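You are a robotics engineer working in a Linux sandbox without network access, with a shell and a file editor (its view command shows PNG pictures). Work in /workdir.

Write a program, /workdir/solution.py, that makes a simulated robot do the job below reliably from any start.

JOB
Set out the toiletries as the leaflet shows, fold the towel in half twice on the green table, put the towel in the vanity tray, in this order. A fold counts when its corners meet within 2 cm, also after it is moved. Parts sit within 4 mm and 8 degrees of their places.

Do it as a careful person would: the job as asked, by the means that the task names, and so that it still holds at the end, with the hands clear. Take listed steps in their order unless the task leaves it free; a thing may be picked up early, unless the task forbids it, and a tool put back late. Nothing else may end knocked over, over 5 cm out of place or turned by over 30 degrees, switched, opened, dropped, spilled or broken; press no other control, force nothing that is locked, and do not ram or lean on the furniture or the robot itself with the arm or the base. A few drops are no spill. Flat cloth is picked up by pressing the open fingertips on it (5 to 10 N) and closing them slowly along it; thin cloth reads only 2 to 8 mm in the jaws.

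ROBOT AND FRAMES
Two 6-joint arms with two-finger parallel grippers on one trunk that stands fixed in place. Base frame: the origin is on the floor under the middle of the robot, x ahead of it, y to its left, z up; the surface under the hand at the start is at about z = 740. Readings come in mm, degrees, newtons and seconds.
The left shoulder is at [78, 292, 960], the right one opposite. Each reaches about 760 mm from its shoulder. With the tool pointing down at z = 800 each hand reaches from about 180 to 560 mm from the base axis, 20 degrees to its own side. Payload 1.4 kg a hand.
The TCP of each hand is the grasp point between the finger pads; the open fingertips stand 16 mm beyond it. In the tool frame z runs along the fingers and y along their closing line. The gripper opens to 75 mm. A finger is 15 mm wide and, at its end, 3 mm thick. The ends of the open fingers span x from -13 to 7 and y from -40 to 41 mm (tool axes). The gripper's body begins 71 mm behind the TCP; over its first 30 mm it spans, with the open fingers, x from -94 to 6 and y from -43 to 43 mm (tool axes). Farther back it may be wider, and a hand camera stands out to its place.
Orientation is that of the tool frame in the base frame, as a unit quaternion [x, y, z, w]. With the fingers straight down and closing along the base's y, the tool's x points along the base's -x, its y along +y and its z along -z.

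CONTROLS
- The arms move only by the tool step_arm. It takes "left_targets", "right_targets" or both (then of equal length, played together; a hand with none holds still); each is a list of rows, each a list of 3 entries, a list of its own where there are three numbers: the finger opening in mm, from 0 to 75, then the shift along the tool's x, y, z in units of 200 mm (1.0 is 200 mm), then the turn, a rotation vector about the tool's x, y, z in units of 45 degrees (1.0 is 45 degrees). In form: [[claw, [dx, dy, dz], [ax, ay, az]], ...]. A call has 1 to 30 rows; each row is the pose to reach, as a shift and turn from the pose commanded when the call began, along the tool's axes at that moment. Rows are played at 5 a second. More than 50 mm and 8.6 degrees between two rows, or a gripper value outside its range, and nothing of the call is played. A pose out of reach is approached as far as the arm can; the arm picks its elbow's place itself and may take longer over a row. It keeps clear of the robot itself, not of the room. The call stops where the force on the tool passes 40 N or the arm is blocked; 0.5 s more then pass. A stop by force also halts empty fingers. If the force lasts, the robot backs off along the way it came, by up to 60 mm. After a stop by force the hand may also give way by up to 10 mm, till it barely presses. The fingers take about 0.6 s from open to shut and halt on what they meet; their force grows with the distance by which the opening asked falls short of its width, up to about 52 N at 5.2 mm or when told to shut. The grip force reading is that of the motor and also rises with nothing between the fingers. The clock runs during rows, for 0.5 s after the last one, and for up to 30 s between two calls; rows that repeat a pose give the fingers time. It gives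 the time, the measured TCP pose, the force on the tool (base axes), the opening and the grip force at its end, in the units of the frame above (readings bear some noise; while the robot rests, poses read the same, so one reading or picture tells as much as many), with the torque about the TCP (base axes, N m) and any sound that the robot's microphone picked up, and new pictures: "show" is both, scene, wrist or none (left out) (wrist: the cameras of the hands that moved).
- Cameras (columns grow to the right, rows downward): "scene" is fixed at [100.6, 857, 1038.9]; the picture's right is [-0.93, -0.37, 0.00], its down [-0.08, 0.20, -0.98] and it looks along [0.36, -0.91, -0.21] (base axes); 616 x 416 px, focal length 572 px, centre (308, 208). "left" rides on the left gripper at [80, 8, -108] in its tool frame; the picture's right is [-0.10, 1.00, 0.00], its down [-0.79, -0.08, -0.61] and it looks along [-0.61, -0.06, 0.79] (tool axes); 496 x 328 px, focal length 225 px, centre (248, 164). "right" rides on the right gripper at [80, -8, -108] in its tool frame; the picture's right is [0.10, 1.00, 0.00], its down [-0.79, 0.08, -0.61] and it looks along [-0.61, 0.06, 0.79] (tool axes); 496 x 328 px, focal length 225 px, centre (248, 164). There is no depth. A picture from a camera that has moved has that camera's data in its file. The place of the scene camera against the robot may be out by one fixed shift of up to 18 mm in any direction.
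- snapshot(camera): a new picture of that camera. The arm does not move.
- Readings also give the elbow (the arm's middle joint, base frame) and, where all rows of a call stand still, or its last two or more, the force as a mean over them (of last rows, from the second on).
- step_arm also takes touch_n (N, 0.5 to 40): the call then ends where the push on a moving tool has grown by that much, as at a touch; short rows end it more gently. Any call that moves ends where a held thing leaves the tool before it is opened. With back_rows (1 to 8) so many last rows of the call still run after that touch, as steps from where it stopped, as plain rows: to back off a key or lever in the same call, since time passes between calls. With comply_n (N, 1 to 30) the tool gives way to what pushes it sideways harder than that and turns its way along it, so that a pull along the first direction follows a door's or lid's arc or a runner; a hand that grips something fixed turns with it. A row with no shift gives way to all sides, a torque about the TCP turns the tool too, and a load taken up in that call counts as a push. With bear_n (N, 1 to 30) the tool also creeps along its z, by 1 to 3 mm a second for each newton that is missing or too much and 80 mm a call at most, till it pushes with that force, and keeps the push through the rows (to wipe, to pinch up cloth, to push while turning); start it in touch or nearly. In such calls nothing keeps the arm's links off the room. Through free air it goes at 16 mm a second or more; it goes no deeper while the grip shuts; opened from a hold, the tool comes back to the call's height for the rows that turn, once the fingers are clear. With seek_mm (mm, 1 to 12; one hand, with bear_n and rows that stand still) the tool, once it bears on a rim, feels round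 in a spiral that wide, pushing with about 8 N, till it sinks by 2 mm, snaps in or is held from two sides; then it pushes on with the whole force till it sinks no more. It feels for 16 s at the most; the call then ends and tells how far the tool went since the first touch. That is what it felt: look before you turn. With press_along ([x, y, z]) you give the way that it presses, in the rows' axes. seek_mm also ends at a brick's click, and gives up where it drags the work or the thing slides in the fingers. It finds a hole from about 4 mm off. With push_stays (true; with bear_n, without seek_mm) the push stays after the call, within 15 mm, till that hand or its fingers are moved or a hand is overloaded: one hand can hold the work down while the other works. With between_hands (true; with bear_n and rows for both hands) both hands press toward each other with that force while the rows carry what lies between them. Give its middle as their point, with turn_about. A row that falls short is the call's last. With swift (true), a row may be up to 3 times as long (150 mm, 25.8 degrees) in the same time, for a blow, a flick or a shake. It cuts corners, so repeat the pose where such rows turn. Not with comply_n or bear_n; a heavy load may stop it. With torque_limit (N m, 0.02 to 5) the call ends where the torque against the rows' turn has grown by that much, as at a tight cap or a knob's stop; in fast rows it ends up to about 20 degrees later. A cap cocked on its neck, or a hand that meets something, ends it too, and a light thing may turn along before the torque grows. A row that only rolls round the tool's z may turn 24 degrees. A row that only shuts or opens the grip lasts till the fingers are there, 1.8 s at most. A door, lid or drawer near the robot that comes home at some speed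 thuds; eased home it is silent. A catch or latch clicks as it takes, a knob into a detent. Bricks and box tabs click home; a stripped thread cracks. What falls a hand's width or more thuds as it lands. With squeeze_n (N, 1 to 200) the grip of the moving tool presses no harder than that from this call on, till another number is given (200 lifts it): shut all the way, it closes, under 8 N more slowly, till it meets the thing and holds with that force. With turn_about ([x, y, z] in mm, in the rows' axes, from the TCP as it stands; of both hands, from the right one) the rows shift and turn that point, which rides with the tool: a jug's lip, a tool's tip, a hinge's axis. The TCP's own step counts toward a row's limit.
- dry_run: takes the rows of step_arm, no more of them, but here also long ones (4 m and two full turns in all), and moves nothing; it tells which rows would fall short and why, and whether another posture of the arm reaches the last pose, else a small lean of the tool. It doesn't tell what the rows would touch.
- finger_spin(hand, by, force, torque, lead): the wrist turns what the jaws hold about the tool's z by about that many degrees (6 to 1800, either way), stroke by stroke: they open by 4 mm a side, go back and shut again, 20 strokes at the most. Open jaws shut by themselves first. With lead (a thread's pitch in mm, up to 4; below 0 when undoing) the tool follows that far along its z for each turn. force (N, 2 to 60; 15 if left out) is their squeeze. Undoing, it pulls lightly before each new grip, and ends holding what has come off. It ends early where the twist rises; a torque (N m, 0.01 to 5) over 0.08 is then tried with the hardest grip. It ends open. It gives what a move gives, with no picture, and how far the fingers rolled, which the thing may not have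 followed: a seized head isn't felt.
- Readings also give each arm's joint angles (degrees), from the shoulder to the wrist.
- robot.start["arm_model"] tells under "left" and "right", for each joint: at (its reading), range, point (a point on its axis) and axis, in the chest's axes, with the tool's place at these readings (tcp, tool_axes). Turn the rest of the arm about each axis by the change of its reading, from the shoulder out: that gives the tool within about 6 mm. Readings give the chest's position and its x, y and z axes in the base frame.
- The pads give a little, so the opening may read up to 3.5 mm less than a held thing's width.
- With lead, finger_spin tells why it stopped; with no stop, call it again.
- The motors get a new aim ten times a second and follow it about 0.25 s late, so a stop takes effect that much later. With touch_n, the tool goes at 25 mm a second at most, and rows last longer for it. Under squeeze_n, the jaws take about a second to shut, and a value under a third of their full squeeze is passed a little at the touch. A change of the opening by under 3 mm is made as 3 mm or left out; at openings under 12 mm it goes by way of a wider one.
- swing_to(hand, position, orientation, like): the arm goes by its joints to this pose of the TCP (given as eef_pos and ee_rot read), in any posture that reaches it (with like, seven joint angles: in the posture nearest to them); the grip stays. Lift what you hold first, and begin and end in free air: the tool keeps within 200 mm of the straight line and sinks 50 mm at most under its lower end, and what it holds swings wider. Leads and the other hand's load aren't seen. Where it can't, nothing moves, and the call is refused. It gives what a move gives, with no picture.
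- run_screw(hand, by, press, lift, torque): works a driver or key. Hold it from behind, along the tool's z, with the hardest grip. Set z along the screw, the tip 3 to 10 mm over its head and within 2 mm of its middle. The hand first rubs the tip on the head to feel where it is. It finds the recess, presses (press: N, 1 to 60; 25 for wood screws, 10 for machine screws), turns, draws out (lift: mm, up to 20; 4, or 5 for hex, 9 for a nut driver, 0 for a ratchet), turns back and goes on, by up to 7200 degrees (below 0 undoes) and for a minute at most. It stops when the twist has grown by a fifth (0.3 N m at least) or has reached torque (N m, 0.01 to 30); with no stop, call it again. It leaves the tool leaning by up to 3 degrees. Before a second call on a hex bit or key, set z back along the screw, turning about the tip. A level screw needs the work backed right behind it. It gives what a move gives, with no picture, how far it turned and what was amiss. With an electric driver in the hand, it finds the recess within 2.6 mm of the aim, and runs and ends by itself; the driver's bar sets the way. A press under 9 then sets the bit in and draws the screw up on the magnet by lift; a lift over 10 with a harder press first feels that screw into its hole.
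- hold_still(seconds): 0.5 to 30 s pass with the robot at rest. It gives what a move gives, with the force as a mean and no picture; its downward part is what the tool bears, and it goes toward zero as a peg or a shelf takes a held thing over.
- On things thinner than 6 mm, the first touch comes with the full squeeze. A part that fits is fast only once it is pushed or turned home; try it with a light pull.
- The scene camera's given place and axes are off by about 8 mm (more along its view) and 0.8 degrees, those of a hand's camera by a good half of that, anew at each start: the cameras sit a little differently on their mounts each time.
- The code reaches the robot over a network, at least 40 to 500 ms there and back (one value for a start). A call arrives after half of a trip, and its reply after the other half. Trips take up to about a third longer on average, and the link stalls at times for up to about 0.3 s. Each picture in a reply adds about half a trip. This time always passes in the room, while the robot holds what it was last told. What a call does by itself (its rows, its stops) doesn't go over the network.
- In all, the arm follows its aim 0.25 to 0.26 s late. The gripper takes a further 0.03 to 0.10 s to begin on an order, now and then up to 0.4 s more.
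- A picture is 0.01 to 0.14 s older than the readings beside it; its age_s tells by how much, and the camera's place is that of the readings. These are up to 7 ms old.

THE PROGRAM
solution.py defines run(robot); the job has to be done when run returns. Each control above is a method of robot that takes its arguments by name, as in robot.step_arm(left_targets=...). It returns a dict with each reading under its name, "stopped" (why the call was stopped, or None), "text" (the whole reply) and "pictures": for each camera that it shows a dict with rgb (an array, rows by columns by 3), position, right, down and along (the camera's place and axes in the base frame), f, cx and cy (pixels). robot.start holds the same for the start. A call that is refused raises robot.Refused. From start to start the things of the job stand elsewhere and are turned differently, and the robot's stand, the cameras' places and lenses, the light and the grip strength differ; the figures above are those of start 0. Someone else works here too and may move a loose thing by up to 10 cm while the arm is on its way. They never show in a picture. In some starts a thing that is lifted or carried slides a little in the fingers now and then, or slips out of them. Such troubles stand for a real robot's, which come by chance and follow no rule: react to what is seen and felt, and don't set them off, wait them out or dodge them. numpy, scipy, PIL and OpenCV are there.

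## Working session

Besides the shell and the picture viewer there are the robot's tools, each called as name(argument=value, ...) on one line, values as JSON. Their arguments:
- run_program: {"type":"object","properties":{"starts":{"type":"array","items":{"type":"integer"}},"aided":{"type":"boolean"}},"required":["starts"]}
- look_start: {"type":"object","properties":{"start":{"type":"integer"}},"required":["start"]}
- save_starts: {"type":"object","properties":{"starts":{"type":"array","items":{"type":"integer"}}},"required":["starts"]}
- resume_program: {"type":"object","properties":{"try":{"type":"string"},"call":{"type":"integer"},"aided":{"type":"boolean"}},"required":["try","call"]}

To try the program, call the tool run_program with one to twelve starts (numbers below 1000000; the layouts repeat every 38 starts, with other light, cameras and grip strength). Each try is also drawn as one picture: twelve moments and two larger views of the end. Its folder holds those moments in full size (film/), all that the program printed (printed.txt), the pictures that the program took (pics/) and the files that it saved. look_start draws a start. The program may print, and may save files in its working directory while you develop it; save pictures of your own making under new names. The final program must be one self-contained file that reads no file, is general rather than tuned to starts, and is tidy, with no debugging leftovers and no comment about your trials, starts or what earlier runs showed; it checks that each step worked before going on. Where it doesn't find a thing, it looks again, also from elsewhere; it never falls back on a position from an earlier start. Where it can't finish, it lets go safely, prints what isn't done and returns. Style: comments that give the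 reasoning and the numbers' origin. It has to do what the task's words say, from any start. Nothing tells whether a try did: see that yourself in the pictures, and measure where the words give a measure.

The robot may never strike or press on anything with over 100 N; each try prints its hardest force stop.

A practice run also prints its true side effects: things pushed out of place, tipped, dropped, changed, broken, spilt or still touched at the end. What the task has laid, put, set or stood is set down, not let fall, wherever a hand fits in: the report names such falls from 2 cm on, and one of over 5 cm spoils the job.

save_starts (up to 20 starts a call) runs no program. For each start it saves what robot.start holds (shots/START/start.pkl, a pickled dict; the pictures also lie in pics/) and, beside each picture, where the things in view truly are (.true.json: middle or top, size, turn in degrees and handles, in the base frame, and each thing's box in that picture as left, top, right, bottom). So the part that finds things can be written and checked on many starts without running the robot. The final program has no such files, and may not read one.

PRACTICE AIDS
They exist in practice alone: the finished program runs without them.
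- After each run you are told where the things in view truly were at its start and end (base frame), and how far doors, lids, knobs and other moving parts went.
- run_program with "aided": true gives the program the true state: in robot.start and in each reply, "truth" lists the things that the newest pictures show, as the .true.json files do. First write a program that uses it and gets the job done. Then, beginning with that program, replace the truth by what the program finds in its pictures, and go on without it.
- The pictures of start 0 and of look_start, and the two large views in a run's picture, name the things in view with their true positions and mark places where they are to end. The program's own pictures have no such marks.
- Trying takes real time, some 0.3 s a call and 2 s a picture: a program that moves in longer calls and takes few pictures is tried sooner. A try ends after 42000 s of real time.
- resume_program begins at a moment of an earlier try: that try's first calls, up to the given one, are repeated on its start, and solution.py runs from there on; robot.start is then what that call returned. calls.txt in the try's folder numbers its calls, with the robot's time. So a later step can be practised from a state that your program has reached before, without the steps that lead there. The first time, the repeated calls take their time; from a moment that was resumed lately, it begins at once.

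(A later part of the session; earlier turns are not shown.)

```bash
cd /workdir && ls && wc -l src/*.py && cat build.py && cat src/dev.py && cat exp/e20.py exp/e25.py
```

```text
both.py
build.py
ck0.py
col0.py
col1.py
col2.py
col3.pkl
col3.py
col4.py
col5.py
col6.pkl
col6.py
col7.py
dr0.py
ed.py
exp
fr0.pkl
fr0.py
fr1.py
fr2.py
it0.py
it1.py
it2.py
it3.py
it4.pkl
it4.py
it5.py
it6.py
it7.py
it8.py
it9.py
kin.py
ks.py
lay.py
mont.py
nf.sh
pics
pl0.py
pl1.py
pl2.py
pl3.py
pl4.py
rm0.py
rp.py
runs
shots
shots.py
solution.py
src
st0.py
start0
summ.py
t1.py
t2.py
tip0.py
tip1.py
tr0.py
tr1.pkl
tr1.py
tr2.pkl
tr2.py
tr3.py
tr4.py
v
    90 src/00_head.py
   306 src/10_arm.py
    86 src/20_view.py
   289 src/30_tray.py
   185 src/40_room.py
   170 src/50_items.py
   355 src/55_setout.py
   418 src/60_towel.py
   161 src/dev.py
  2060 total
"""build.py [exp file] | build.py final"""
import sys,glob
arg=sys.argv[1] if len(sys.argv)>1 else None
src=''.join(open(f).read() for f in sorted(glob.glob('/workdir/src/[0-9]*.py')))
if arg=='final':
    src=''.join(l for l in src.splitlines(True) if not l.rstrip().endswith('#dbg')).rstrip()+'\n'
else:
    if arg: src+=open(arg).read()
    src+=open('/workdir/src/dev.py').read()
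compile(src,'solution.py','exec')
open('/workdir/solution.py','w').write(src)

# ======== development only
import pickle as _pickle, time as _time, traceback as _tb, zlib as _zlib
_LOG = []; _NOTES = []; _T = {}
def note(*a):
    s = ' '.join(np.array2string(x, precision=1 if np.abs(x).max(initial=0) > 30 else 2, suppress_small=True, max_line_width=400).replace('\n', '') if isinstance(x, np.ndarray) else ('%.2f' % x if isinstance(x, (float, np.floating)) else str(x)) for x in a)
    _NOTES.append('[%d] %s' % (len(_LOG) - 1, s))
def truth(name):
    return _T.get(name)
def _keep(r):
    r = dict(r)
    for t in r.get('truth') or []:
        _T[t['name'] + ('_top' if 'top' in t else '')] = t
    r['pictures'] = {k: dict(v, rgb=cv2.imencode('.png', v['rgb'])[1]) for k, v in r.get('pictures', {}).items()}
    return r
class _Logged:
    def __init__(s, robot):
        s._r = robot; s.start = robot.start; s.Refused = robot.Refused; _LOG.append(('start', {}, _keep(robot.start)))
    def __getattr__(s, n):
        def f(**k):
            _snap()
            try: r = getattr(s._r, n)(**k)
            except s.Refused as e:
                _LOG.append((n, k, str(e))); note('REFUSED', n, str(e)); raise
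            _LOG.append((n, k, _keep(r)))
            extra = [x + ': ' + str(r[x]) for x in r if not x.startswith(('left_', 'right_', 'chest', 'left joints', 'right joints')) and x not in ('stopped', 'text', 'time_s', 'truth', 'pictures', 'taken')]
            if extra: note('   >>', n, *extra)
            return r
        return f
_run = run
def run(robot):
    t = _time.time(); c = _time.process_time()
    try: _run(_Logged(robot))
    except Exception:
        note(_tb.format_exc()); print(_tb.format_exc()[-300:])
    note('real', _time.time() - t, 'cpu', _time.process_time() - c)
    _dump_state(); _pickle.dump(_LOG, open('log.pkl', 'wb')); open('notes.txt', 'w').write('\n'.join(_NOTES) + '\n')

def _unpack(r):
    return dict(r, pictures={k: dict(v, rgb=cv2.imdecode(v['rgb'], 1)) for k, v in r['pictures'].items()})
class _Replay:
    class Refused(Exception): pass
    def __init__(s, d): s.L = _pickle.load(open('/workdir/runs/%s/log.pkl' % d, 'rb')); s.i = 0; s.start = _unpack(s.L[0][2])
    def __getattr__(s, n):
        def f(**k):
            s.i += 1; assert s.L[s.i][0] == n
            if isinstance(s.L[s.i][2], str): raise s.Refused(s.L[s.i][2])
            _LOG.append(s.L[s.i]); _keep(dict(s.L[s.i][2], pictures={}))
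            return _unpack(s.L[s.i][2])
        return f
def mine(tray, p):
    """true base coordinates -> the program's frame"""
    t = truth('vanity tray_top')
    return tray.to_room((np.array(p) - at(t['top'], 0)) @ turn((t['yaw'] + 90) * UP) + [0, 34, 0])
_KEPT = {}; _SNAPS = {}
def keep(**k): _KEPT.update(k)
def _snap():
    import copy
    if 'body' in _KEPT: _SNAPS[len(_LOG) - 1] = [copy.deepcopy(a.__dict__) for a in _KEPT['body'].arms]
def _dump_state():
    _snap()
    _pickle.dump((_SNAPS, {k: (type(v).__name__, {a: b for a, b in v.__dict__.items() if isinstance(b, (np.ndarray, float, int, str, bool, np.floating))}) for k, v in _KEPT.items() if k != 'body'}), open('state.pkl', 'wb'))
def resume(robot, d, call):
    """body and kept objects as they were after that call of that try"""
    snaps, objs = _pickle.load(open('/workdir/runs/%s/state.pkl' % d, 'rb'))
    L = _pickle.load(open('/workdir/runs/%s/log.pkl' % d, 'rb'))
    del _LOG[:]; _T.clear()
    for e in L[:call + 1]:
        _LOG.append(e if len(_LOG) == 0 or isinstance(e[2], str) else (e[0], e[1], dict(e[2], pictures={})))
        if not isinstance(e[2], str): _keep(dict(e[2], pictures={}))
    body = Body.__new__(Body); body.robot = robot; body.arms = []
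    for s in snaps[call]:
        a = Arm.__new__(Arm); a.__dict__.update(s); a.read(robot.start); body.arms.append(a)
    body.left, body.right = body.arms
    out = {}
    for k, (c, s) in objs.items():
        o = globals()[c].__new__(globals()[c]); o.__dict__.update(s); out[k] = o
    keep(body=body, **out)
    return body, out
def ortho(views, cells, z=745.):
    ims = []
    for v in views:
        m = v.project(at(cells, z)).astype(np.float32)
        ims.append(cv2.remap(v.rgb * v.free[..., None], m, None, cv2.INTER_LINEAR))
    ims = np.array(ims); w = (ims[..., 1:2] > 5) * ims[..., 1:2] ** 2
    return (ims * w).sum(0) / (w.sum(0) + 1e-6)
def corners_true(tray):
    t = truth('towel')
    return mine(tray, t['own_corners']) if t and truth('vanity tray_top') else np.zeros((0, 3))
_SHOTS = []
def shot(room, o):
    """picture of the work area in the tray's frame, 2 mm a pixel"""
    cells = room.tray.to_room(at(grid(np.arange(300, -300, -2.), np.arange(880, -100, -2.)), 745.))
    im = np.clip(ortho(o.views, cells) * [0.83, 1, 0.85], 0, 255).astype(np.uint8)
    cs = cv2.findContours((o.chart.read(o.mask, cells) > .5).astype(np.uint8), cv2.RETR_LIST, cv2.CHAIN_APPROX_NONE)[0]
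    for c in cs: im[c[::4, 0, 1], c[::4, 0, 0]] = (0, 0, 255)
    _SHOTS.append([len(_LOG) - 1, im, room.tray])
    C = corners_true(room.tray)
    for i, c in enumerate(C): mark(c, (255, 0, 0), '%d:%d' % (i, c[2] - 740))
    cv2.putText(im, '%d %.2f' % (len(_LOG) - 1, o.cover), (4, 14), 0, 0.5, (255, 255, 0))
    note('shot', len(o.views), 'cover', o.cover, C.round(), truth('towel') and truth('towel')['lies_open'])
    _save_shot()
def _px(p):
    o = _SHOTS[-1][2].to_own(at(p, 0.)); return (int(round((880 - o[1]) / 2)), int(round((300 - o[0]) / 2)))
def _save_shot(): cv2.imwrite('shot%04d.png' % _SHOTS[-1][0], _SHOTS[-1][1][..., ::-1])
def mark(p, colour=(255, 255, 0), text='', to=None):
    if not _SHOTS: return
    im = _SHOTS[-1][1]; cv2.circle(im, _px(p), 2, colour, -1)
    if to is not None: cv2.line(im, _px(p), _px(to), colour, 1)
    if text: cv2.putText(im, text, (_px(p)[0] + 3, _px(p)[1] - 3), 0, 0.35, colour)
    _save_shot()
def prepare(robot):
    body = Body(robot); keep(body=body)
    tray, views = calibrate(body)
    room = Room(body, tray, views); keep(tray=tray, room=room)
    room.park(body.right)
    return room
def resume_room(robot, d, call):
    body, K = resume(robot, d, call); room = K['room']; room.body = body; room.tray = K['tray']; room.things = {}
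    for (kind, name), seat in zip([(Bottle, "lotion"), (Bottle, "mouthwash"), (Bottle, "bath gel"), (Carton, "dental kit"), (Soap, "soap")], SEATS):
        room.things[name] = kind(name, seat).balls(room.tray.to_room(seat), room.tray.axes)
    room.chart = Chart([-400, -850], [1300, 1300], 5.0)
    return room
def st(room, tag, *cams):
    for c in cams or ('scene',): room.body.robot.snapshot(camera=c)
    L = room.body.left; t = truth('towel')
    note(tag, corners_true(room.tray).round(), t['lies_open'], t['top_z'], 'gap', L.opening, 'tips', L.pose()[0] + L.pose()[1] @ PINCH)
    return corners_true(room.tray)
_NAMES = {'lotion': 'lotion bottle', 'mouthwash': 'mouthwash bottle', 'bath gel': 'bath gel bottle', 'dental kit': 'dental kit', 'soap': 'wrapped soap'}
def off_truth(tray, item, foot, axes):
    """centre minus true centre, yaw minus true yaw, true tilt"""
    t = truth(_NAMES[item.name])
    if not t or not truth('vanity tray_top'): return np.zeros(0)
    return np.r_[foot + item.height / 2 * axes[:, 2] - mine(tray, t['centre']), 0 if item.round else wrap(bearing(axes[:, 1]) - t['yaw'], 180), t['tilt']].round(1)

def tw(T, tag, *cams):
    """true corners in the site's frame; a packet's corners against its first, in its own axes"""
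    for c in cams: T.body.robot.snapshot(camera=c)
    C = corners_true(T.room.tray)
    if not len(C): return
    own = lambda p: (p - T.site[0]) @ turn(T.site[1] * UP)
    tips = [own(a.pose()[0] + a.pose()[1] @ PINCH).round().astype(int).tolist() for a in T.body.arms if a.gap == 0 and a.opening > 0.5]
    D = norm((C[:, None] - C)[..., :2])[np.triu_indices(4, 1)]
    P = own(C)
    if D.max() < 80: P[1:] -= P[0]; D = D[[D.argmax()]]
    note(tag, str(P.round().astype(int).tolist()).replace(' ', ''), 'tips' * bool(tips), str(tips or '').replace(' ', ''), 'D', D[D < 80].round().astype(int).tolist())
def setup(robot, d, call):
    room = resume_room(robot, d, call)
    T = Towel(room); keep(towel=T)
    return T
def pk(T, tag, *cams):
    """packet: centre, axis bearing, corners against the lowest in its own axes"""
    for c in cams: T.body.robot.snapshot(camera=c)
    t = truth('towel'); tray = T.room.tray
    C, Q, M = corners_true(tray), mine(tray, t['corners']), mine(tray, t['centre'])
    i = norm((Q - C.mean(0))[:, :2]).argmin(); Q = np.roll(Q, -i, 0)
    a, b = Q[0] - Q[1] + Q[3] - Q[2], Q[0] - Q[3] + Q[1] - Q[2]
    if norm(a) < norm(b): a, b = b, a
    P = (C - C[0]) @ turn(bearing(a) * UP)
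    note(tag, 'mid', tray.to_own(M)[:2].round(), 'axis %d %d' % (bearing(a), bearing(b)), 'size %d %d' % (norm(a) / 2, norm(b) / 2), 'top', t['top_z'], 'z0 %d' % (C[0, 2] - 740), str(P[1:].round().astype(int).tolist()).replace(' ', ''), 'D %d' % norm((C[:, None] - C)[..., :2]).max())
    return M, bearing(a)
def run(robot):
    global RELEASE_TILT, TOUCH_TILT
    h = int(robot.start['pictures']['left']['rgb'].astype(int).sum())
    RELEASE_TILT, TOUCH_TILT = (0., 30.)[h % 2], (45., 75.)[h // 2 % 2]; note('VARIANT', RELEASE_TILT, TOUCH_TILT)
    body = Body(robot); keep(body=body)
    tray, views = calibrate(body)
    room = Room(body, tray, views); keep(tray=tray, room=room)
    X = Toiletries(room, views)
    X.set_out(); note('SETOUT')
    T = Towel(room); keep(towel=T)
    ends = T.spread(); note('SPREAD', ends)
    T.first_fold(ends)
    T.stow(T.second_fold())
    room.park(*body.arms)
def run(robot):
    T = setup(robot, '024_start1', 350)
    T.first_fold(at([[372,424],[444,35]], 745.))
    T.stow(T.second_fold())
```

```bash
cd /workdir && cat src/60_towel.py
```

```text
# ---------------------------------------------------------------- the towel

SIZE = np.array([395.0, 277.0])
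CLOTH = 5.0  # its thickness
PINCH = np.array([2.0, 0.0, 16.0])  # where the shut fingertips meet the table (tool axes)
TABS = {1: 24.0, 2: 30.0, 4: 38.0}  # so much of an edge with so many layers is taken between the fingers
PRESSED = 3.5  # a layer's thickness under a fingertip
PRESS = 5.0
HEM = 22.0  # an edge is held this far from its corners
STRIP = np.array([395.0, 143.0])  # folded once
PACKET = np.array([210.0, 146.0])  # folded twice
SHIFT = 8.0
STRETCH, LIFT = 3.0, 60.0


def strain(arm, points, nearest, farthest):
    """A cost for working outside these distances from the shoulder."""
    radius = norm((points - arm.base)[..., :2])
    return np.maximum(nearest - radius, 0) ** 2 / 100 + np.maximum(radius - farthest, 0) ** 2 / 400


class Outline:
    """The towel as seen from above: what no picture shows to be bare table."""

    def __init__(self, room, views, around, in_tray=False):
        self.views, self.chart = views, Chart(around[:2] - 420, around[:2] + 420, 2.0)
        cells = at(self.chart.cells, TRAY_TOP if in_tray else TABLE_Z + CLOTH)
        seen = sum(view.sample(view.free, cells) > 0.9 for view in views)
        bare = sum(view.sample(view.table() | (in_tray & view.wood()), cells) > 0.5 for view in views)
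        rest = (bare <= 0.3 * seen) & (room.chart.read(room.table if in_tray else room.bare, cells) > 3)
        rest &= room.tray.to_own(cells)[..., 1] > BAY_MIDDLE[1] - BAY_HALF[1] - 10
        self.mask = largest(ndimage.binary_opening(rest & (seen > 0), np.ones((13, 13))))
        self.mask = ndimage.binary_dilation(self.mask, iterations=30,
                                            mask=ndimage.binary_opening(rest & (seen > 0), iterations=1))
        self.mask = ndimage.binary_fill_holes(self.mask)
        self.points = cells[self.mask]
        self.middle = self.points.mean(0)
        self.cover = len(self.points) * self.chart.step ** 2 / SIZE.prod()
        ring = max(cv2.findContours(self.mask.astype(np.uint8), cv2.RETR_EXTERNAL, cv2.CHAIN_APPROX_NONE)[0], key=len)
        ring = ndimage.gaussian_filter1d(cells[ring[:, 0, 1], ring[:, 0, 0]], 1.2, axis=0, mode="wrap")
        way = np.r_[0, np.cumsum(norm(np.diff(ring, axis=0)))]
        # The rim runs anticlockwise in steps of 4 mm.
        self.rim = rim = between(ring, np.interp(np.arange(0, way[-1], 4), way, np.arange(len(way))))
        self.normals = np.cross(unit(np.roll(rim, -2, 0) - np.roll(rim, 2, 0)), UP)
        self.bends = wrap(bearing(np.roll(rim, -9, 0) - np.roll(rim, -2, 0))
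                          - bearing(np.roll(rim, 2, 0) - np.roll(rim, 9, 0)))

    def frame(self, size):
        """The rectangle of this size that holds the outline and shares most edge with it: corners, anticlockwise
        and starting with a long side."""
        shifts, best = np.arange(-120, 121, 2.0), []
        for yaw in np.arange(0, 180, 1.5):
            axes = turn(yaw * UP)[:, :2]
            own = ((self.rim - self.middle) @ axes)[..., None] - shifts
            out = np.abs(own) - size[:, None] / 2
            facing = np.sign(own) * (self.normals @ axes)[..., None] > 0.96
            score = (facing / (1 + (out / 6) ** 2) - np.clip(out - 6, 0, 20) / 10).sum(0) - 0.1 * np.abs(shifts)
            best.append((score.max(1).sum(), yaw, *shifts[score.argmax(1)]))
        _, yaw, *shift = max(best)
        return self.middle + (shift + size / 2 * [[-1, -1], [1, -1], [1, 1], [-1, 1]]) @ turn(yaw * UP)[:, :2].T


def sharpen_corner(view, corner, inward, z=TABLE_Z + CLOTH / 2):
    """Where a square corner of cloth on the bare table lies, from a guess of it and of its diagonal's bearing."""
    cloth = cv2.GaussianBlur(view.free * (1 - 2 * view.table().astype(np.float32)), (0, 0), 1.0)
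    leg = grid(np.arange(8, 60, 6), [-5, -3, -1, 1, 3, 5]).reshape(-1, 2)
    probes, signs = at(np.r_[leg, leg[:, ::-1]], 0.0), np.tile(np.sign(leg[:, 1]), 2)
    for step, count in ((2.5, 20), (0.6, 5)):
        places = at(corner[:2] + grid(*[step * np.arange(-count, count + 1)] * 2).reshape(-1, 2), z)
        yaws = inward + step * np.arange(-6, 7, 2)
        scores = view.sample(cloth, places[:, None, None] + probes @ turn(np.outer(45 - yaws, UP))) @ signs
        i, j = np.unravel_index(scores.argmax(), scores.shape)
        corner, inward = places[i], yaws[j]
    note("  corner", view.arm.name, corner, inward, scores.max() / len(signs))  #dbg
    if scores.max() < 0.45 * len(signs):
        raise Failure("the towel's corner is not where it should be")
    return corner


def sharpen_edge(view, point, inward):
    """Where an edge of cloth on the bare table lies, from a guess of a point of it and the bearing across it."""
    cloth = cv2.GaussianBlur(view.free * (1 - 2 * view.table().astype(np.float32)), (0, 0), 1.0)
    probes = at(grid([-7, -5, -3, -1, 1, 3, 5, 7], np.arange(-24, 25, 6)).reshape(-1, 2), CLOTH)
    places = point + np.outer(np.arange(-35, 35, 0.5), heading(inward))
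    scores = view.sample(cloth, places[:, None] + probes @ turn(-inward * UP)) @ np.sign(probes[:, 0]) / len(probes)
    note("  edge", view.arm.name, (places[scores.argmax()] - point) @ heading(inward), scores.max())  #dbg
    if scores.max() < 0.4:
        raise Failure("the towel's edge is not where it should be")
    return places[scores.argmax()]


def over(point, inward, *steps):
    """Stations for a hold, from steps (forth, up, tilt) that count from a point."""
    return [(point + forth * heading(inward) + up * UP, inward, *tilt) for forth, up, *tilt in steps]


class Hold:
    """One or both hands on an edge of the towel. They are led by a point on the line that they grip and by the
    bearing `inward`, across the edge, in which the cloth lay from it at first."""

    def __init__(self, room, layers, places, *stations):
        """`places` tells how far to the left of the point each arm grips. Of the two ways in which a hand can be
        turned, it takes the one that suits all stations (point, inward)."""
        self.room, self.body, self.places, self.pitches = room, room.body, places, {}
        self.sags = dict.fromkeys(places, 0.0)
        self.jaws, self.height = TABS[layers] + 20, layers * PRESSED
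        self.tilt = np.degrees(np.arcsin(self.height / self.jaws))  # one fingertip on the cloth, one on the table
        self.turns = {arm: min((90, -90), key=lambda side: max(
            abs(wrap(inward + side - bearing(self.spot(arm, point, inward) - arm.base))) for point, inward in stations))
            for arm in places}

    def spot(self, arm, point, inward):
        return point + self.places[arm] * heading(inward + 90) + self.sags[arm] * UP

    def pose(self, arm, point, inward, tilt=0.0, gap=0.0):
        """The arm's pose. A tilt of the fingers toward `inward` only bends the cloth, while any other turn twists it.
        Open fingers keep exactly to the tilt."""
        off, pitch, lean = grid([-16, -8, 0, 8, 16], np.arange(-20, 61, 5), [0] if gap else np.arange(-80, 81, 8)).reshape(-1, 3).T
        R = turn(np.outer(-self.tilt - tilt - lean, heading(inward + 90))) @ tool(inward + self.turns[arm] + off, pitch)
        p = self.spot(arm, point, inward) - R @ PINCH
        cost = 2 * np.abs(off) + 0.6 * np.abs(lean) + (1.5 if self.pitches else 0.7) * np.abs(pitch - self.pitches.get(arm, 0))
        for elbow in (58, 42, 0) if point[2] < TABLE_Z + 70 else (0,):
            best = self.room.best_pose(arm, p, R, cost, gap, ["arms"], margin=5.0, elbow=elbow)
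            if best is not None:
                self.pitch = pitch[best]
                self.info = (off[best], pitch[best], lean[best])  #dbg
                return p[best], R[best]
        raise Failure("a part of the towel is out of reach")

    def hover(self, point, inward):
        """Open the hands over their places and look."""
        for arm in self.places:
            p, R = self.pose(arm, point - self.jaws / 2 * heading(inward), inward, gap=self.jaws)
            self.room.travel(arm, p + 75 * UP, R)
            self.body.grip(arm, self.jaws, squeeze_n=200)
        return [self.body.look(arm) for arm in self.places]

    def pinch(self, point, inward):
        """The inner finger holds the cloth down while the outer one sweeps the edge up against it."""
        gaps, tracks, starts = np.r_[self.jaws, np.linspace(self.jaws, 0, 18), 0, 0], {}, {}
        across = heading(inward) * np.cos(np.radians(self.tilt)) + UP * np.sin(np.radians(self.tilt))
        for arm in self.places:
            p, R = self.pose(arm, point + self.height * UP, inward, gap=self.jaws)
            self.pitches[arm], tracks[arm] = self.pitch, (p - gaps[:, None] / 2 * across, R)
            starts[arm] = [(tracks[arm][0][0] + z * UP, R) for z in (35, 2)]
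        self.body.move_all(starts, speed=70)
        for arm in tracks: note("  down", arm.name, (arm.pose()[0] - tracks[arm][0][0]) @ turn(inward * UP), "pitch", self.pitches[arm], "J3", arm.q[2], arm.force)  #dbg
        try:
            self.body.track({arm: (arm.solve(p, R, arm.q)[0], gaps) for arm, (p, R) in tracks.items()}, press=PRESS)
        except Slipped:  # the cloth gives way between the pads as it rises
            for arm in tracks:
                self.body.grip(arm, 0, rows=3, press=5.0)
        for arm in tracks: note("  pinch", arm.name, (arm.pose()[0] - tracks[arm][0][-1]) @ turn(inward * UP), "gap", arm.opening, arm.force)  #dbg
        self.check()
        for arm in tracks:  # an arm that reaches far is truly lower than it reads
            self.sags[arm] = arm.pose()[0][2] - tracks[arm][0][-1, 2] + self.height

    def check(self):
        if min(arm.opening for arm in self.places) < 1:
            raise Slipped("the towel is not in the fingers")

    def lead(self, stations, speed=100.0):
        """Go through (point, inward) or (point, inward, tilt)."""
        self.body.move_all({arm: [self.pose(arm, *station) for station in stations] for arm in self.places}, speed)
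        for arm in self.places: note("  led", arm.name, (arm.pose()[0] - self.pose(arm, *stations[-1])[0]) @ turn(stations[-1][1] * UP), np.array(self.info), "gap", arm.opening)  #dbg
        self.check()

    def let_go(self, outward, share=1.0):
        """Open toward the side on which the edge is to fall, or by a share of that where there is little room, and rise."""
        poses, way = {arm: arm.pose() for arm in self.places}, share * heading(outward)
        self.body.move_all({arm: [(p + 4 * UP + 12 * way, R, 24), (p + 22 * UP + 25 * way, R, 24 + 20 * share)]
                            for arm, (p, R) in poses.items()}, speed=25)
        self.body.move_all({arm: [(p + 85 * UP + 25 * way, R)] for arm, (p, R) in poses.items()})


class Towel:
    def __init__(self, room):
        self.room, self.body, self.arm = room, room.body, room.body.left
        hidden = (room.bare > 10) & (room.seen > 1) & (room.green <= 0.2 * room.seen)
        self.middle = at(room.chart.cells.reshape(-1, 2)[room.chart.depth(hidden).argmax()], TABLE_Z)
        x, y, yaw = grid(np.arange(-195, -40, 10), np.arange(340, 640, 10), np.arange(-50, 31, 5)).reshape(-1, 3).T
        places, yaw = room.tray.to_room(at(np.c_[x, y], TABLE_Z)), yaw + room.tray.yaw
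        strip = at(np.array([[0, 1], [0, -1], [1, -1], [1, 1]]) * SIZE[::-1] / 2, 0.0)
        corners = places[:, None] + strip @ turn(np.outer(-yaw, UP))
        cost = (20 * self.off_table(corners, 50) + strain(self.body.left, corners, 280, 450).sum(1)
                + strain(self.body.right, corners[:, 1:3], 280, np.array([440, 520])).sum(1))
        self.site = places[cost.argmin()], yaw[cost.argmin()]  # the middle of the folded towel's open edge, and its inward
        note("site", self.site[0], self.site[1], room.tray.to_own(self.site[0]), cost.min())  #dbg

    def survey(self, distance=430, arm=None):
        """Take pictures until each part of the towel's surroundings shows in two of them. Another arm is
        named once the towel is in the tray."""
        in_tray, arm = arm is not None, arm or self.arm
        self.room.make_way(arm)
        if arm.gap:
            self.body.grip(arm, 0)
        views = [self.room.look_at(arm, self.middle, distance) or self.body.look(arm)]
        while True:
            outline = Outline(self.room, views, self.middle, in_tray)
            spots = (outline.rim + 25 * outline.normals)[::8]
            lack = np.maximum(2 - sum(view.sample(view.free, spots) > 0.9 for view in views), 0)
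            if len(views) > 5 or (lack.max() < 2 and lack.mean() < 0.2):
                break
            views.append(self.room.look_over(views[0], spots, lack ** 2))
        self.middle = outline.middle
        shot(self.room, outline)  #dbg
        return outline

    def off_table(self, corners, margin):
        marks = np.concatenate([corners, (corners + np.roll(corners, 1, -2)) / 2], -2)
        return (np.maximum(margin - self.room.chart.read(self.room.bare, marks), 0) ** 2 / 80).sum(-1)

    def awkwardness(self, corners):
        """For the two long sides of rectangles: how hard it is for both hands to take them by their ends."""
        left, right = corners[..., ::2, :], corners[..., 1::2, :]
        askew = wrap(bearing(left - right) - 90 - self.site[1])
        return strain(self.body.left, left, 250, 470) + strain(self.body.right, right, 250, 530) + askew ** 2 / 200

    def misplacement(self, corners):
        """How badly rectangles lie: off the bare table, or where the arms work poorly."""
        return self.off_table(corners, 30) + 12 * np.sqrt(9 + self.awkwardness(corners).min(-1)) - 36

    def best_stroke(self, outline, corners, tired):
        """The straight stroke (from, to) that promises to open most of what the outline lacks of its frame."""
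        ways, middle = heading(np.arange(0, 360, 15.0)), outline.middle
        lack = np.maximum((corners @ ways.T).max(0) - (outline.rim @ ways.T).max(0) - 6, 0)
        ends = (outline.rim @ ways.T).argmax(0)
        sharp = ndimage.maximum_filter1d(outline.bends, 5, mode="wrap")[ends] > 75
        inner = outline.points[outline.chart.depth(outline.mask)[outline.mask] > 20]
        inner = inner[self.within_reach(inner)]
        ahead, aside = (inner - middle) @ ways.T, (inner - middle) @ np.cross(ways, UP).T
        which = np.tile(np.repeat(np.arange(len(ways)), 5), 2)
        start = inner[np.repeat(np.r_[ahead.argmax(0), (ahead - np.abs(aside)).argmax(0)], 5)]
        way = heading(bearing(start - middle) + np.tile([-50, -25, 0, 25, 50], 2 * len(ways)))
        pushed = np.maximum((outline.rim @ way.T).max(0) - (start * way).sum(1) - 50, 0)
        centre, turned, unrolled = np.tile(middle, (len(start), 1)), np.zeros(len(start)), 0.0
        best = (-np.inf, None, None)
        for length in np.arange(20, 341, 20.0):
            # A sheet dragged at one point turns as a body would whose radius of gyration is 130 mm.
            lever = start + (length - 10) * way - centre
            spin = np.cross(lever, 20 * way) / (130 ** 2 + norm(lever)[:, None] ** 2)
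            shift = 20 * way - np.cross(spin, lever)
            centre, turned = centre + shift, turned + np.degrees(spin[:, 2])
            # What is tucked under at the trailing side sticks to the table and unrolls at half the speed.
            outward = heading(bearing(ways) + turned[:, None])
            moves = shift[:, None] + np.cross(spin[:, None], 180 * outward)
            back = -(moves * outward).sum(2)
            unrolled = unrolled + back / 2 * (back > 0.8 * norm(moves))
            gain = np.minimum(lack, np.maximum(unrolled - 15, 0)).sum(1) / 4
            gain += np.minimum(lack[which], length / 2) * np.where(sharp[which], 1.0, 0.2) * (pushed < 20)
            gain *= np.prod([1 - 0.7 * np.maximum(way @ old, 0) ** 8 for old in tired] or [1], 0)
            after = centre[:, None] + (corners - middle) @ turn(turned[:, None] * UP).transpose(0, 2, 1)
            worth = gain - 0.5 * self.misplacement(after) - 0.2 * pushed - 0.02 * length
            worth[~self.within_reach(start + length * way)] = -np.inf
            i = worth.argmax()
            if worth[i] > best[0]:
                best = worth[i], start[i], start[i] + length * way[i]
                why = gain[i], self.misplacement(corners), self.misplacement(after)[i], pushed[i], turned[i]  #dbg
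        note("stroke", np.array(why), "lack", lack.max())  #dbg
        return best[0] + 0.5 * self.misplacement(corners), best[1], best[2]

    def within_reach(self, points):
        radius = norm((points - self.arm.base)[..., :2])
        return (radius > 210) & (radius < 630) & (self.room.chart.read(self.room.bare, points) > 30)

    def spread(self):
        """Stroke the towel until it lies flat with a long side in reach. Returns that side's left and right end."""
        tired, before = [], 0.0
        for _ in range(18):
            outline = self.survey()
            corners = outline.frame(SIZE)
            for a, b in zip(corners, np.roll(corners, 1, 0)): mark(a, (255, 255, 255), to=b)  #dbg
            flat = norm(corners[:, None] - outline.rim).min(1).max() < 16 and outline.cover > 0.93
            tired = tired[-3:] if outline.cover < before + 0.03 and not flat else []
            worth, start, end = self.best_stroke(outline, corners, tired)
            ends = corners.reshape(2, 2, 3)[self.awkwardness(corners).argmin()]
            if flat and worth < 5 and self.room.chart.read(self.room.bare, ends).min() > 18:
                return ends
            mark(start, (0, 255, 255), "%.0f" % worth, to=end)  #dbg
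            self.slide(self.arm, at(np.linspace(start, end, 3), TABLE_Z + 3), np.zeros(3), 26.0)
            tired, before = tired + [unit(end - start)], outline.cover
            self.middle = corners.mean(0) + 0.7 * (end - start)
        raise Failure("the towel could not be spread out")

    def slide(self, arm, points, turns, gap):
        """Lay the fingertips lightly on the cloth and take it along through these points, turning it so far."""
        pitch = np.arange(0, 76, 4)
        for off in (0, 15, -15, 30, -30, 50, -50):
            poses = []
            for point, yaw in zip(points, bearing(points.mean(0) - arm.base) + off + turns - turns.mean()):
                R = tool(yaw, pitch)
                best = self.room.best_pose(arm, point - R @ PINCH, R, pitch, gap, margin=6.0, elbow=36)
                poses += [] if best is None else [(point - R[best] @ PINCH, R[best])]
            if len(poses) == len(points):
                break
        else:
            raise Failure("a part of the towel is out of reach")
        p, R = poses[0]
        self.room.travel(arm, p + 90 * UP, R)
        self.body.move(arm, (p + 60 * UP, R, gap), (p, R), speed=90)
        self.body.move(arm, *poses[1:], speed=90, press=2.0)
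        note("  slid", arm.pose()[0] - poses[-1][0], arm.force)  #dbg
        p, R = arm.pose()
        self.body.move(arm, (at(p, TABLE_Z + 120), R))

    def first_fold(self, ends):
        """Hang the towel from both hands by a long side, lay its lower half down away from the robot, and bring
        the upper half back over it."""
        body, (site, ahead), tab = self.body, self.site, TABS[1]

        def line(left, right):
            inward = bearing(left - right) - 90
            return at((left + right) / 2, TABLE_Z) + tab * heading(inward), inward

        def aim(views, ends, shift=0.0, stretch=0.0):
            ends = [sharpen_corner(view, end, line(*ends)[1] + side) for view, end, side in zip(views, ends, (-45, 45))]
            if abs(norm(ends[0] - ends[1]) - SIZE[0]) > 15:
                raise Failure("the towel's corners are not where they should be")
            span = norm(ends[0] - ends[1]) / 2 - HEM + stretch
            hold.places = {body.left: shift + span, body.right: shift - span}
            return line(*ends)

        span, hang, half = SIZE[0] / 2 - HEM, SIZE[1] - tab, SIZE[1] / 2
        hold = Hold(self.room, 1, {body.left: span, body.right: -span}, line(*ends), self.site)
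        point, inward = aim(hold.hover(*line(*ends)), ends)
        tw(self, "hover")  #dbg
        hold.pinch(point, inward)
        tw(self, "pinched", "left", "right")  #dbg
        hold.lead(over(point, inward, (5, 40), (40, 150), (40, hang + 45)))
        hold.lead([(point + part * (site - 55 * heading(ahead) - point) + (hang + 45) * UP, inward + part * wrap(ahead - inward))
                   for part in np.linspace(0, 1, 4)[1:]])
        tw(self, "hanging", "scene")  #dbg
        hold.lead(over(site, ahead, (-40, hang + 12), (35, hang - 20), (half + 25, hang - half - 10)), speed=70)
        arc = [(half - (half - tab) * np.sin(a), 8 + 0.85 * (half - tab) * np.cos(a)) for a in np.radians([0, 25, 50])]
        hold.places = {arm: place + np.sign(place) * STRETCH for arm, place in hold.places.items()}
        hold.lead(over(site, ahead, *arc), speed=70)
        lower = site + np.outer([0.5, -0.5], SIZE[0] * heading(ahead + 90))
        point, inward = aim([body.look(arm) for arm in body.arms], lower, SHIFT, STRETCH)
        tw(self, "coming back", "scene")  #dbg
        hold.lead(over(point, inward, (8, 35), (0, 11)), speed=40)
        tw(self, "down", "left", "right")  #dbg
        hold.let_go(inward + 180)
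        tw(self, "FOLD1", "scene", "left", "right")  #dbg
        self.middle = point + (half / 2 - tab) * heading(inward)

    def peer(self, corner, inward):
        """A close picture of a corner from outside, in which the edges of all its layers show."""
        off, pitch = grid(np.arange(-40, 41, 10), np.arange(-10, 41, 5)).reshape(-1, 2).T
        R = tool(inward + off, pitch)
        p = corner - R @ (self.arm.mount()[0] + 200 * np.array([-0.29, 0.0, 0.96]))
        best = self.room.best_pose(self.arm, p, R, 0.5 * np.abs(off) + np.abs(pitch - 25), 0.0)
        if best is None:
            return self.room.look_at(self.arm, corner, 250)
        self.room.travel(self.arm, p[best], R[best], (TABLE_Z + 90, CRUISE))
        return self.body.look(self.arm)

    def second_fold(self):
        """Turn the strip's right end over onto its left end."""
        corners, tab = self.survey().frame(STRIP), TABS[2]
        ends = corners.reshape(2, 2, 3)[self.awkwardness(corners).argmin()]
        sides = bearing(ends[0] - ends[1]) - np.array([135, 45])
        left, right = at([sharpen_corner(self.peer(end, side), end, side) for end, side in zip(ends, sides)], TABLE_Z)
        inward = bearing(left - right)
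        tw(self, "strip")  #dbg
        left, right = left + 66 * heading(inward - 90), right + 66 * heading(inward - 90)
        hold = Hold(self.room, 2, {self.arm: 0.0}, (right, inward), (left, inward))
        right = sharpen_edge(hold.hover(right + tab * heading(inward), inward)[0], right, inward)
        hold.pinch(right + tab * heading(inward), inward)
        tw(self, "pinched", "left")  #dbg
        radius = SIZE[0] / 2 - tab
        arc = [(-7 - (radius - 7) * np.cos(a), 7 * a + 0.8 * radius * np.sin(a), -hold.tilt * min(a / 2, 1))
               for a in np.radians(np.arange(20, 161, 20))]
        hold.lead(over((left + right) / 2, inward, *arc), speed=70)
        left = sharpen_edge(self.body.look(self.arm), left, inward + 180)
        tw(self, "over")  #dbg
        hold.lead(over(left, inward, (-tab, 40, -hold.tilt), (-tab, 20, -hold.tilt)), speed=40)
        tw(self, "down", "left")  #dbg
        hold.let_go(inward)
        tw(self, "FOLD2", "left", "scene")  #dbg
        self.body.grip(self.arm, 0)
        self.peer(left + 66 * heading(inward + 90), inward - 135)
        self.middle = left - SIZE[0] / 4 * heading(inward)
        return inward

    def packet(self, inward, arm=None):
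        """The packet's middle, and the bearing from its closed end, which is near the one given."""
        outline = self.survey(330, arm)
        corners = outline.frame(PACKET)
        inward += wrap(bearing(corners[1] - corners[0]) - inward, 180)
        own = (outline.rim - outline.middle) @ turn(inward * UP)
        middle = outline.middle + turn(inward * UP) @ (own.min(0) + own.max(0)) / 2
        note("packet", self.room.tray.to_own(middle), inward, np.ptp(own, axis=0))  #dbg
        return middle, inward

    def stow(self, inward):
        """Slide the packet up to the tray and draw it in over the rim by its closed end. It is never hung up,
        since that shifts its layers."""
        room, tray = self.room, self.room.tray
        arm = min(self.body.arms, key=lambda arm: norm(arm.base - tray.to_room(at(BAY_MIDDLE, 0.0))))
        places = tray.to_room([[x, 295, TABLE_Z] for x in (-40, -55, -70, -85)])
        stage, last = places[np.maximum(norm((places - arm.base)[:, :2]), 650).argmin()], tray.yaw + 90
        middle, inward = self.packet(inward)
        self.slide(self.arm, at(np.linspace(middle, stage, 3), TABLE_Z + 4 * PRESSED), np.linspace(0, wrap(last - inward) / 0.92, 3), 70.0)
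        self.middle = stage
        middle, inward = self.packet(last)
        pk(self, "STAGED")  #dbg
        room.make_way(arm)
        spine, end = at(middle, TABLE_Z) - PACKET[0] / 2 * heading(inward), tray.to_room([-38, -41, TRAY_FLOOR])
        hold = Hold(room, 4, {arm: 0.0}, (spine, inward), (end, last))
        point = sharpen_edge(hold.hover(spine + TABS[4] * heading(inward), inward)[0], spine, inward) + TABS[4] * heading(inward)
        hold.pinch(point, inward)
        pk(self, "pinched", arm.name)  #dbg
        hold.lead(over(point, inward, (-8, 30), (-30, LIFT - 10)) + over(end, last, (LIFT + 60, LIFT, -15), (LIFT, 0.7 * LIFT, -25), (0, 22, -30)), speed=60)
        pk(self, "laid", "scene", arm.name)  #dbg
        hold.let_go(last + 180, 0.4)
        self.middle = end + 70 * heading(last)
        self.packet(last, arm)
        pk(self, "STOWED", "scene")  #dbg
```

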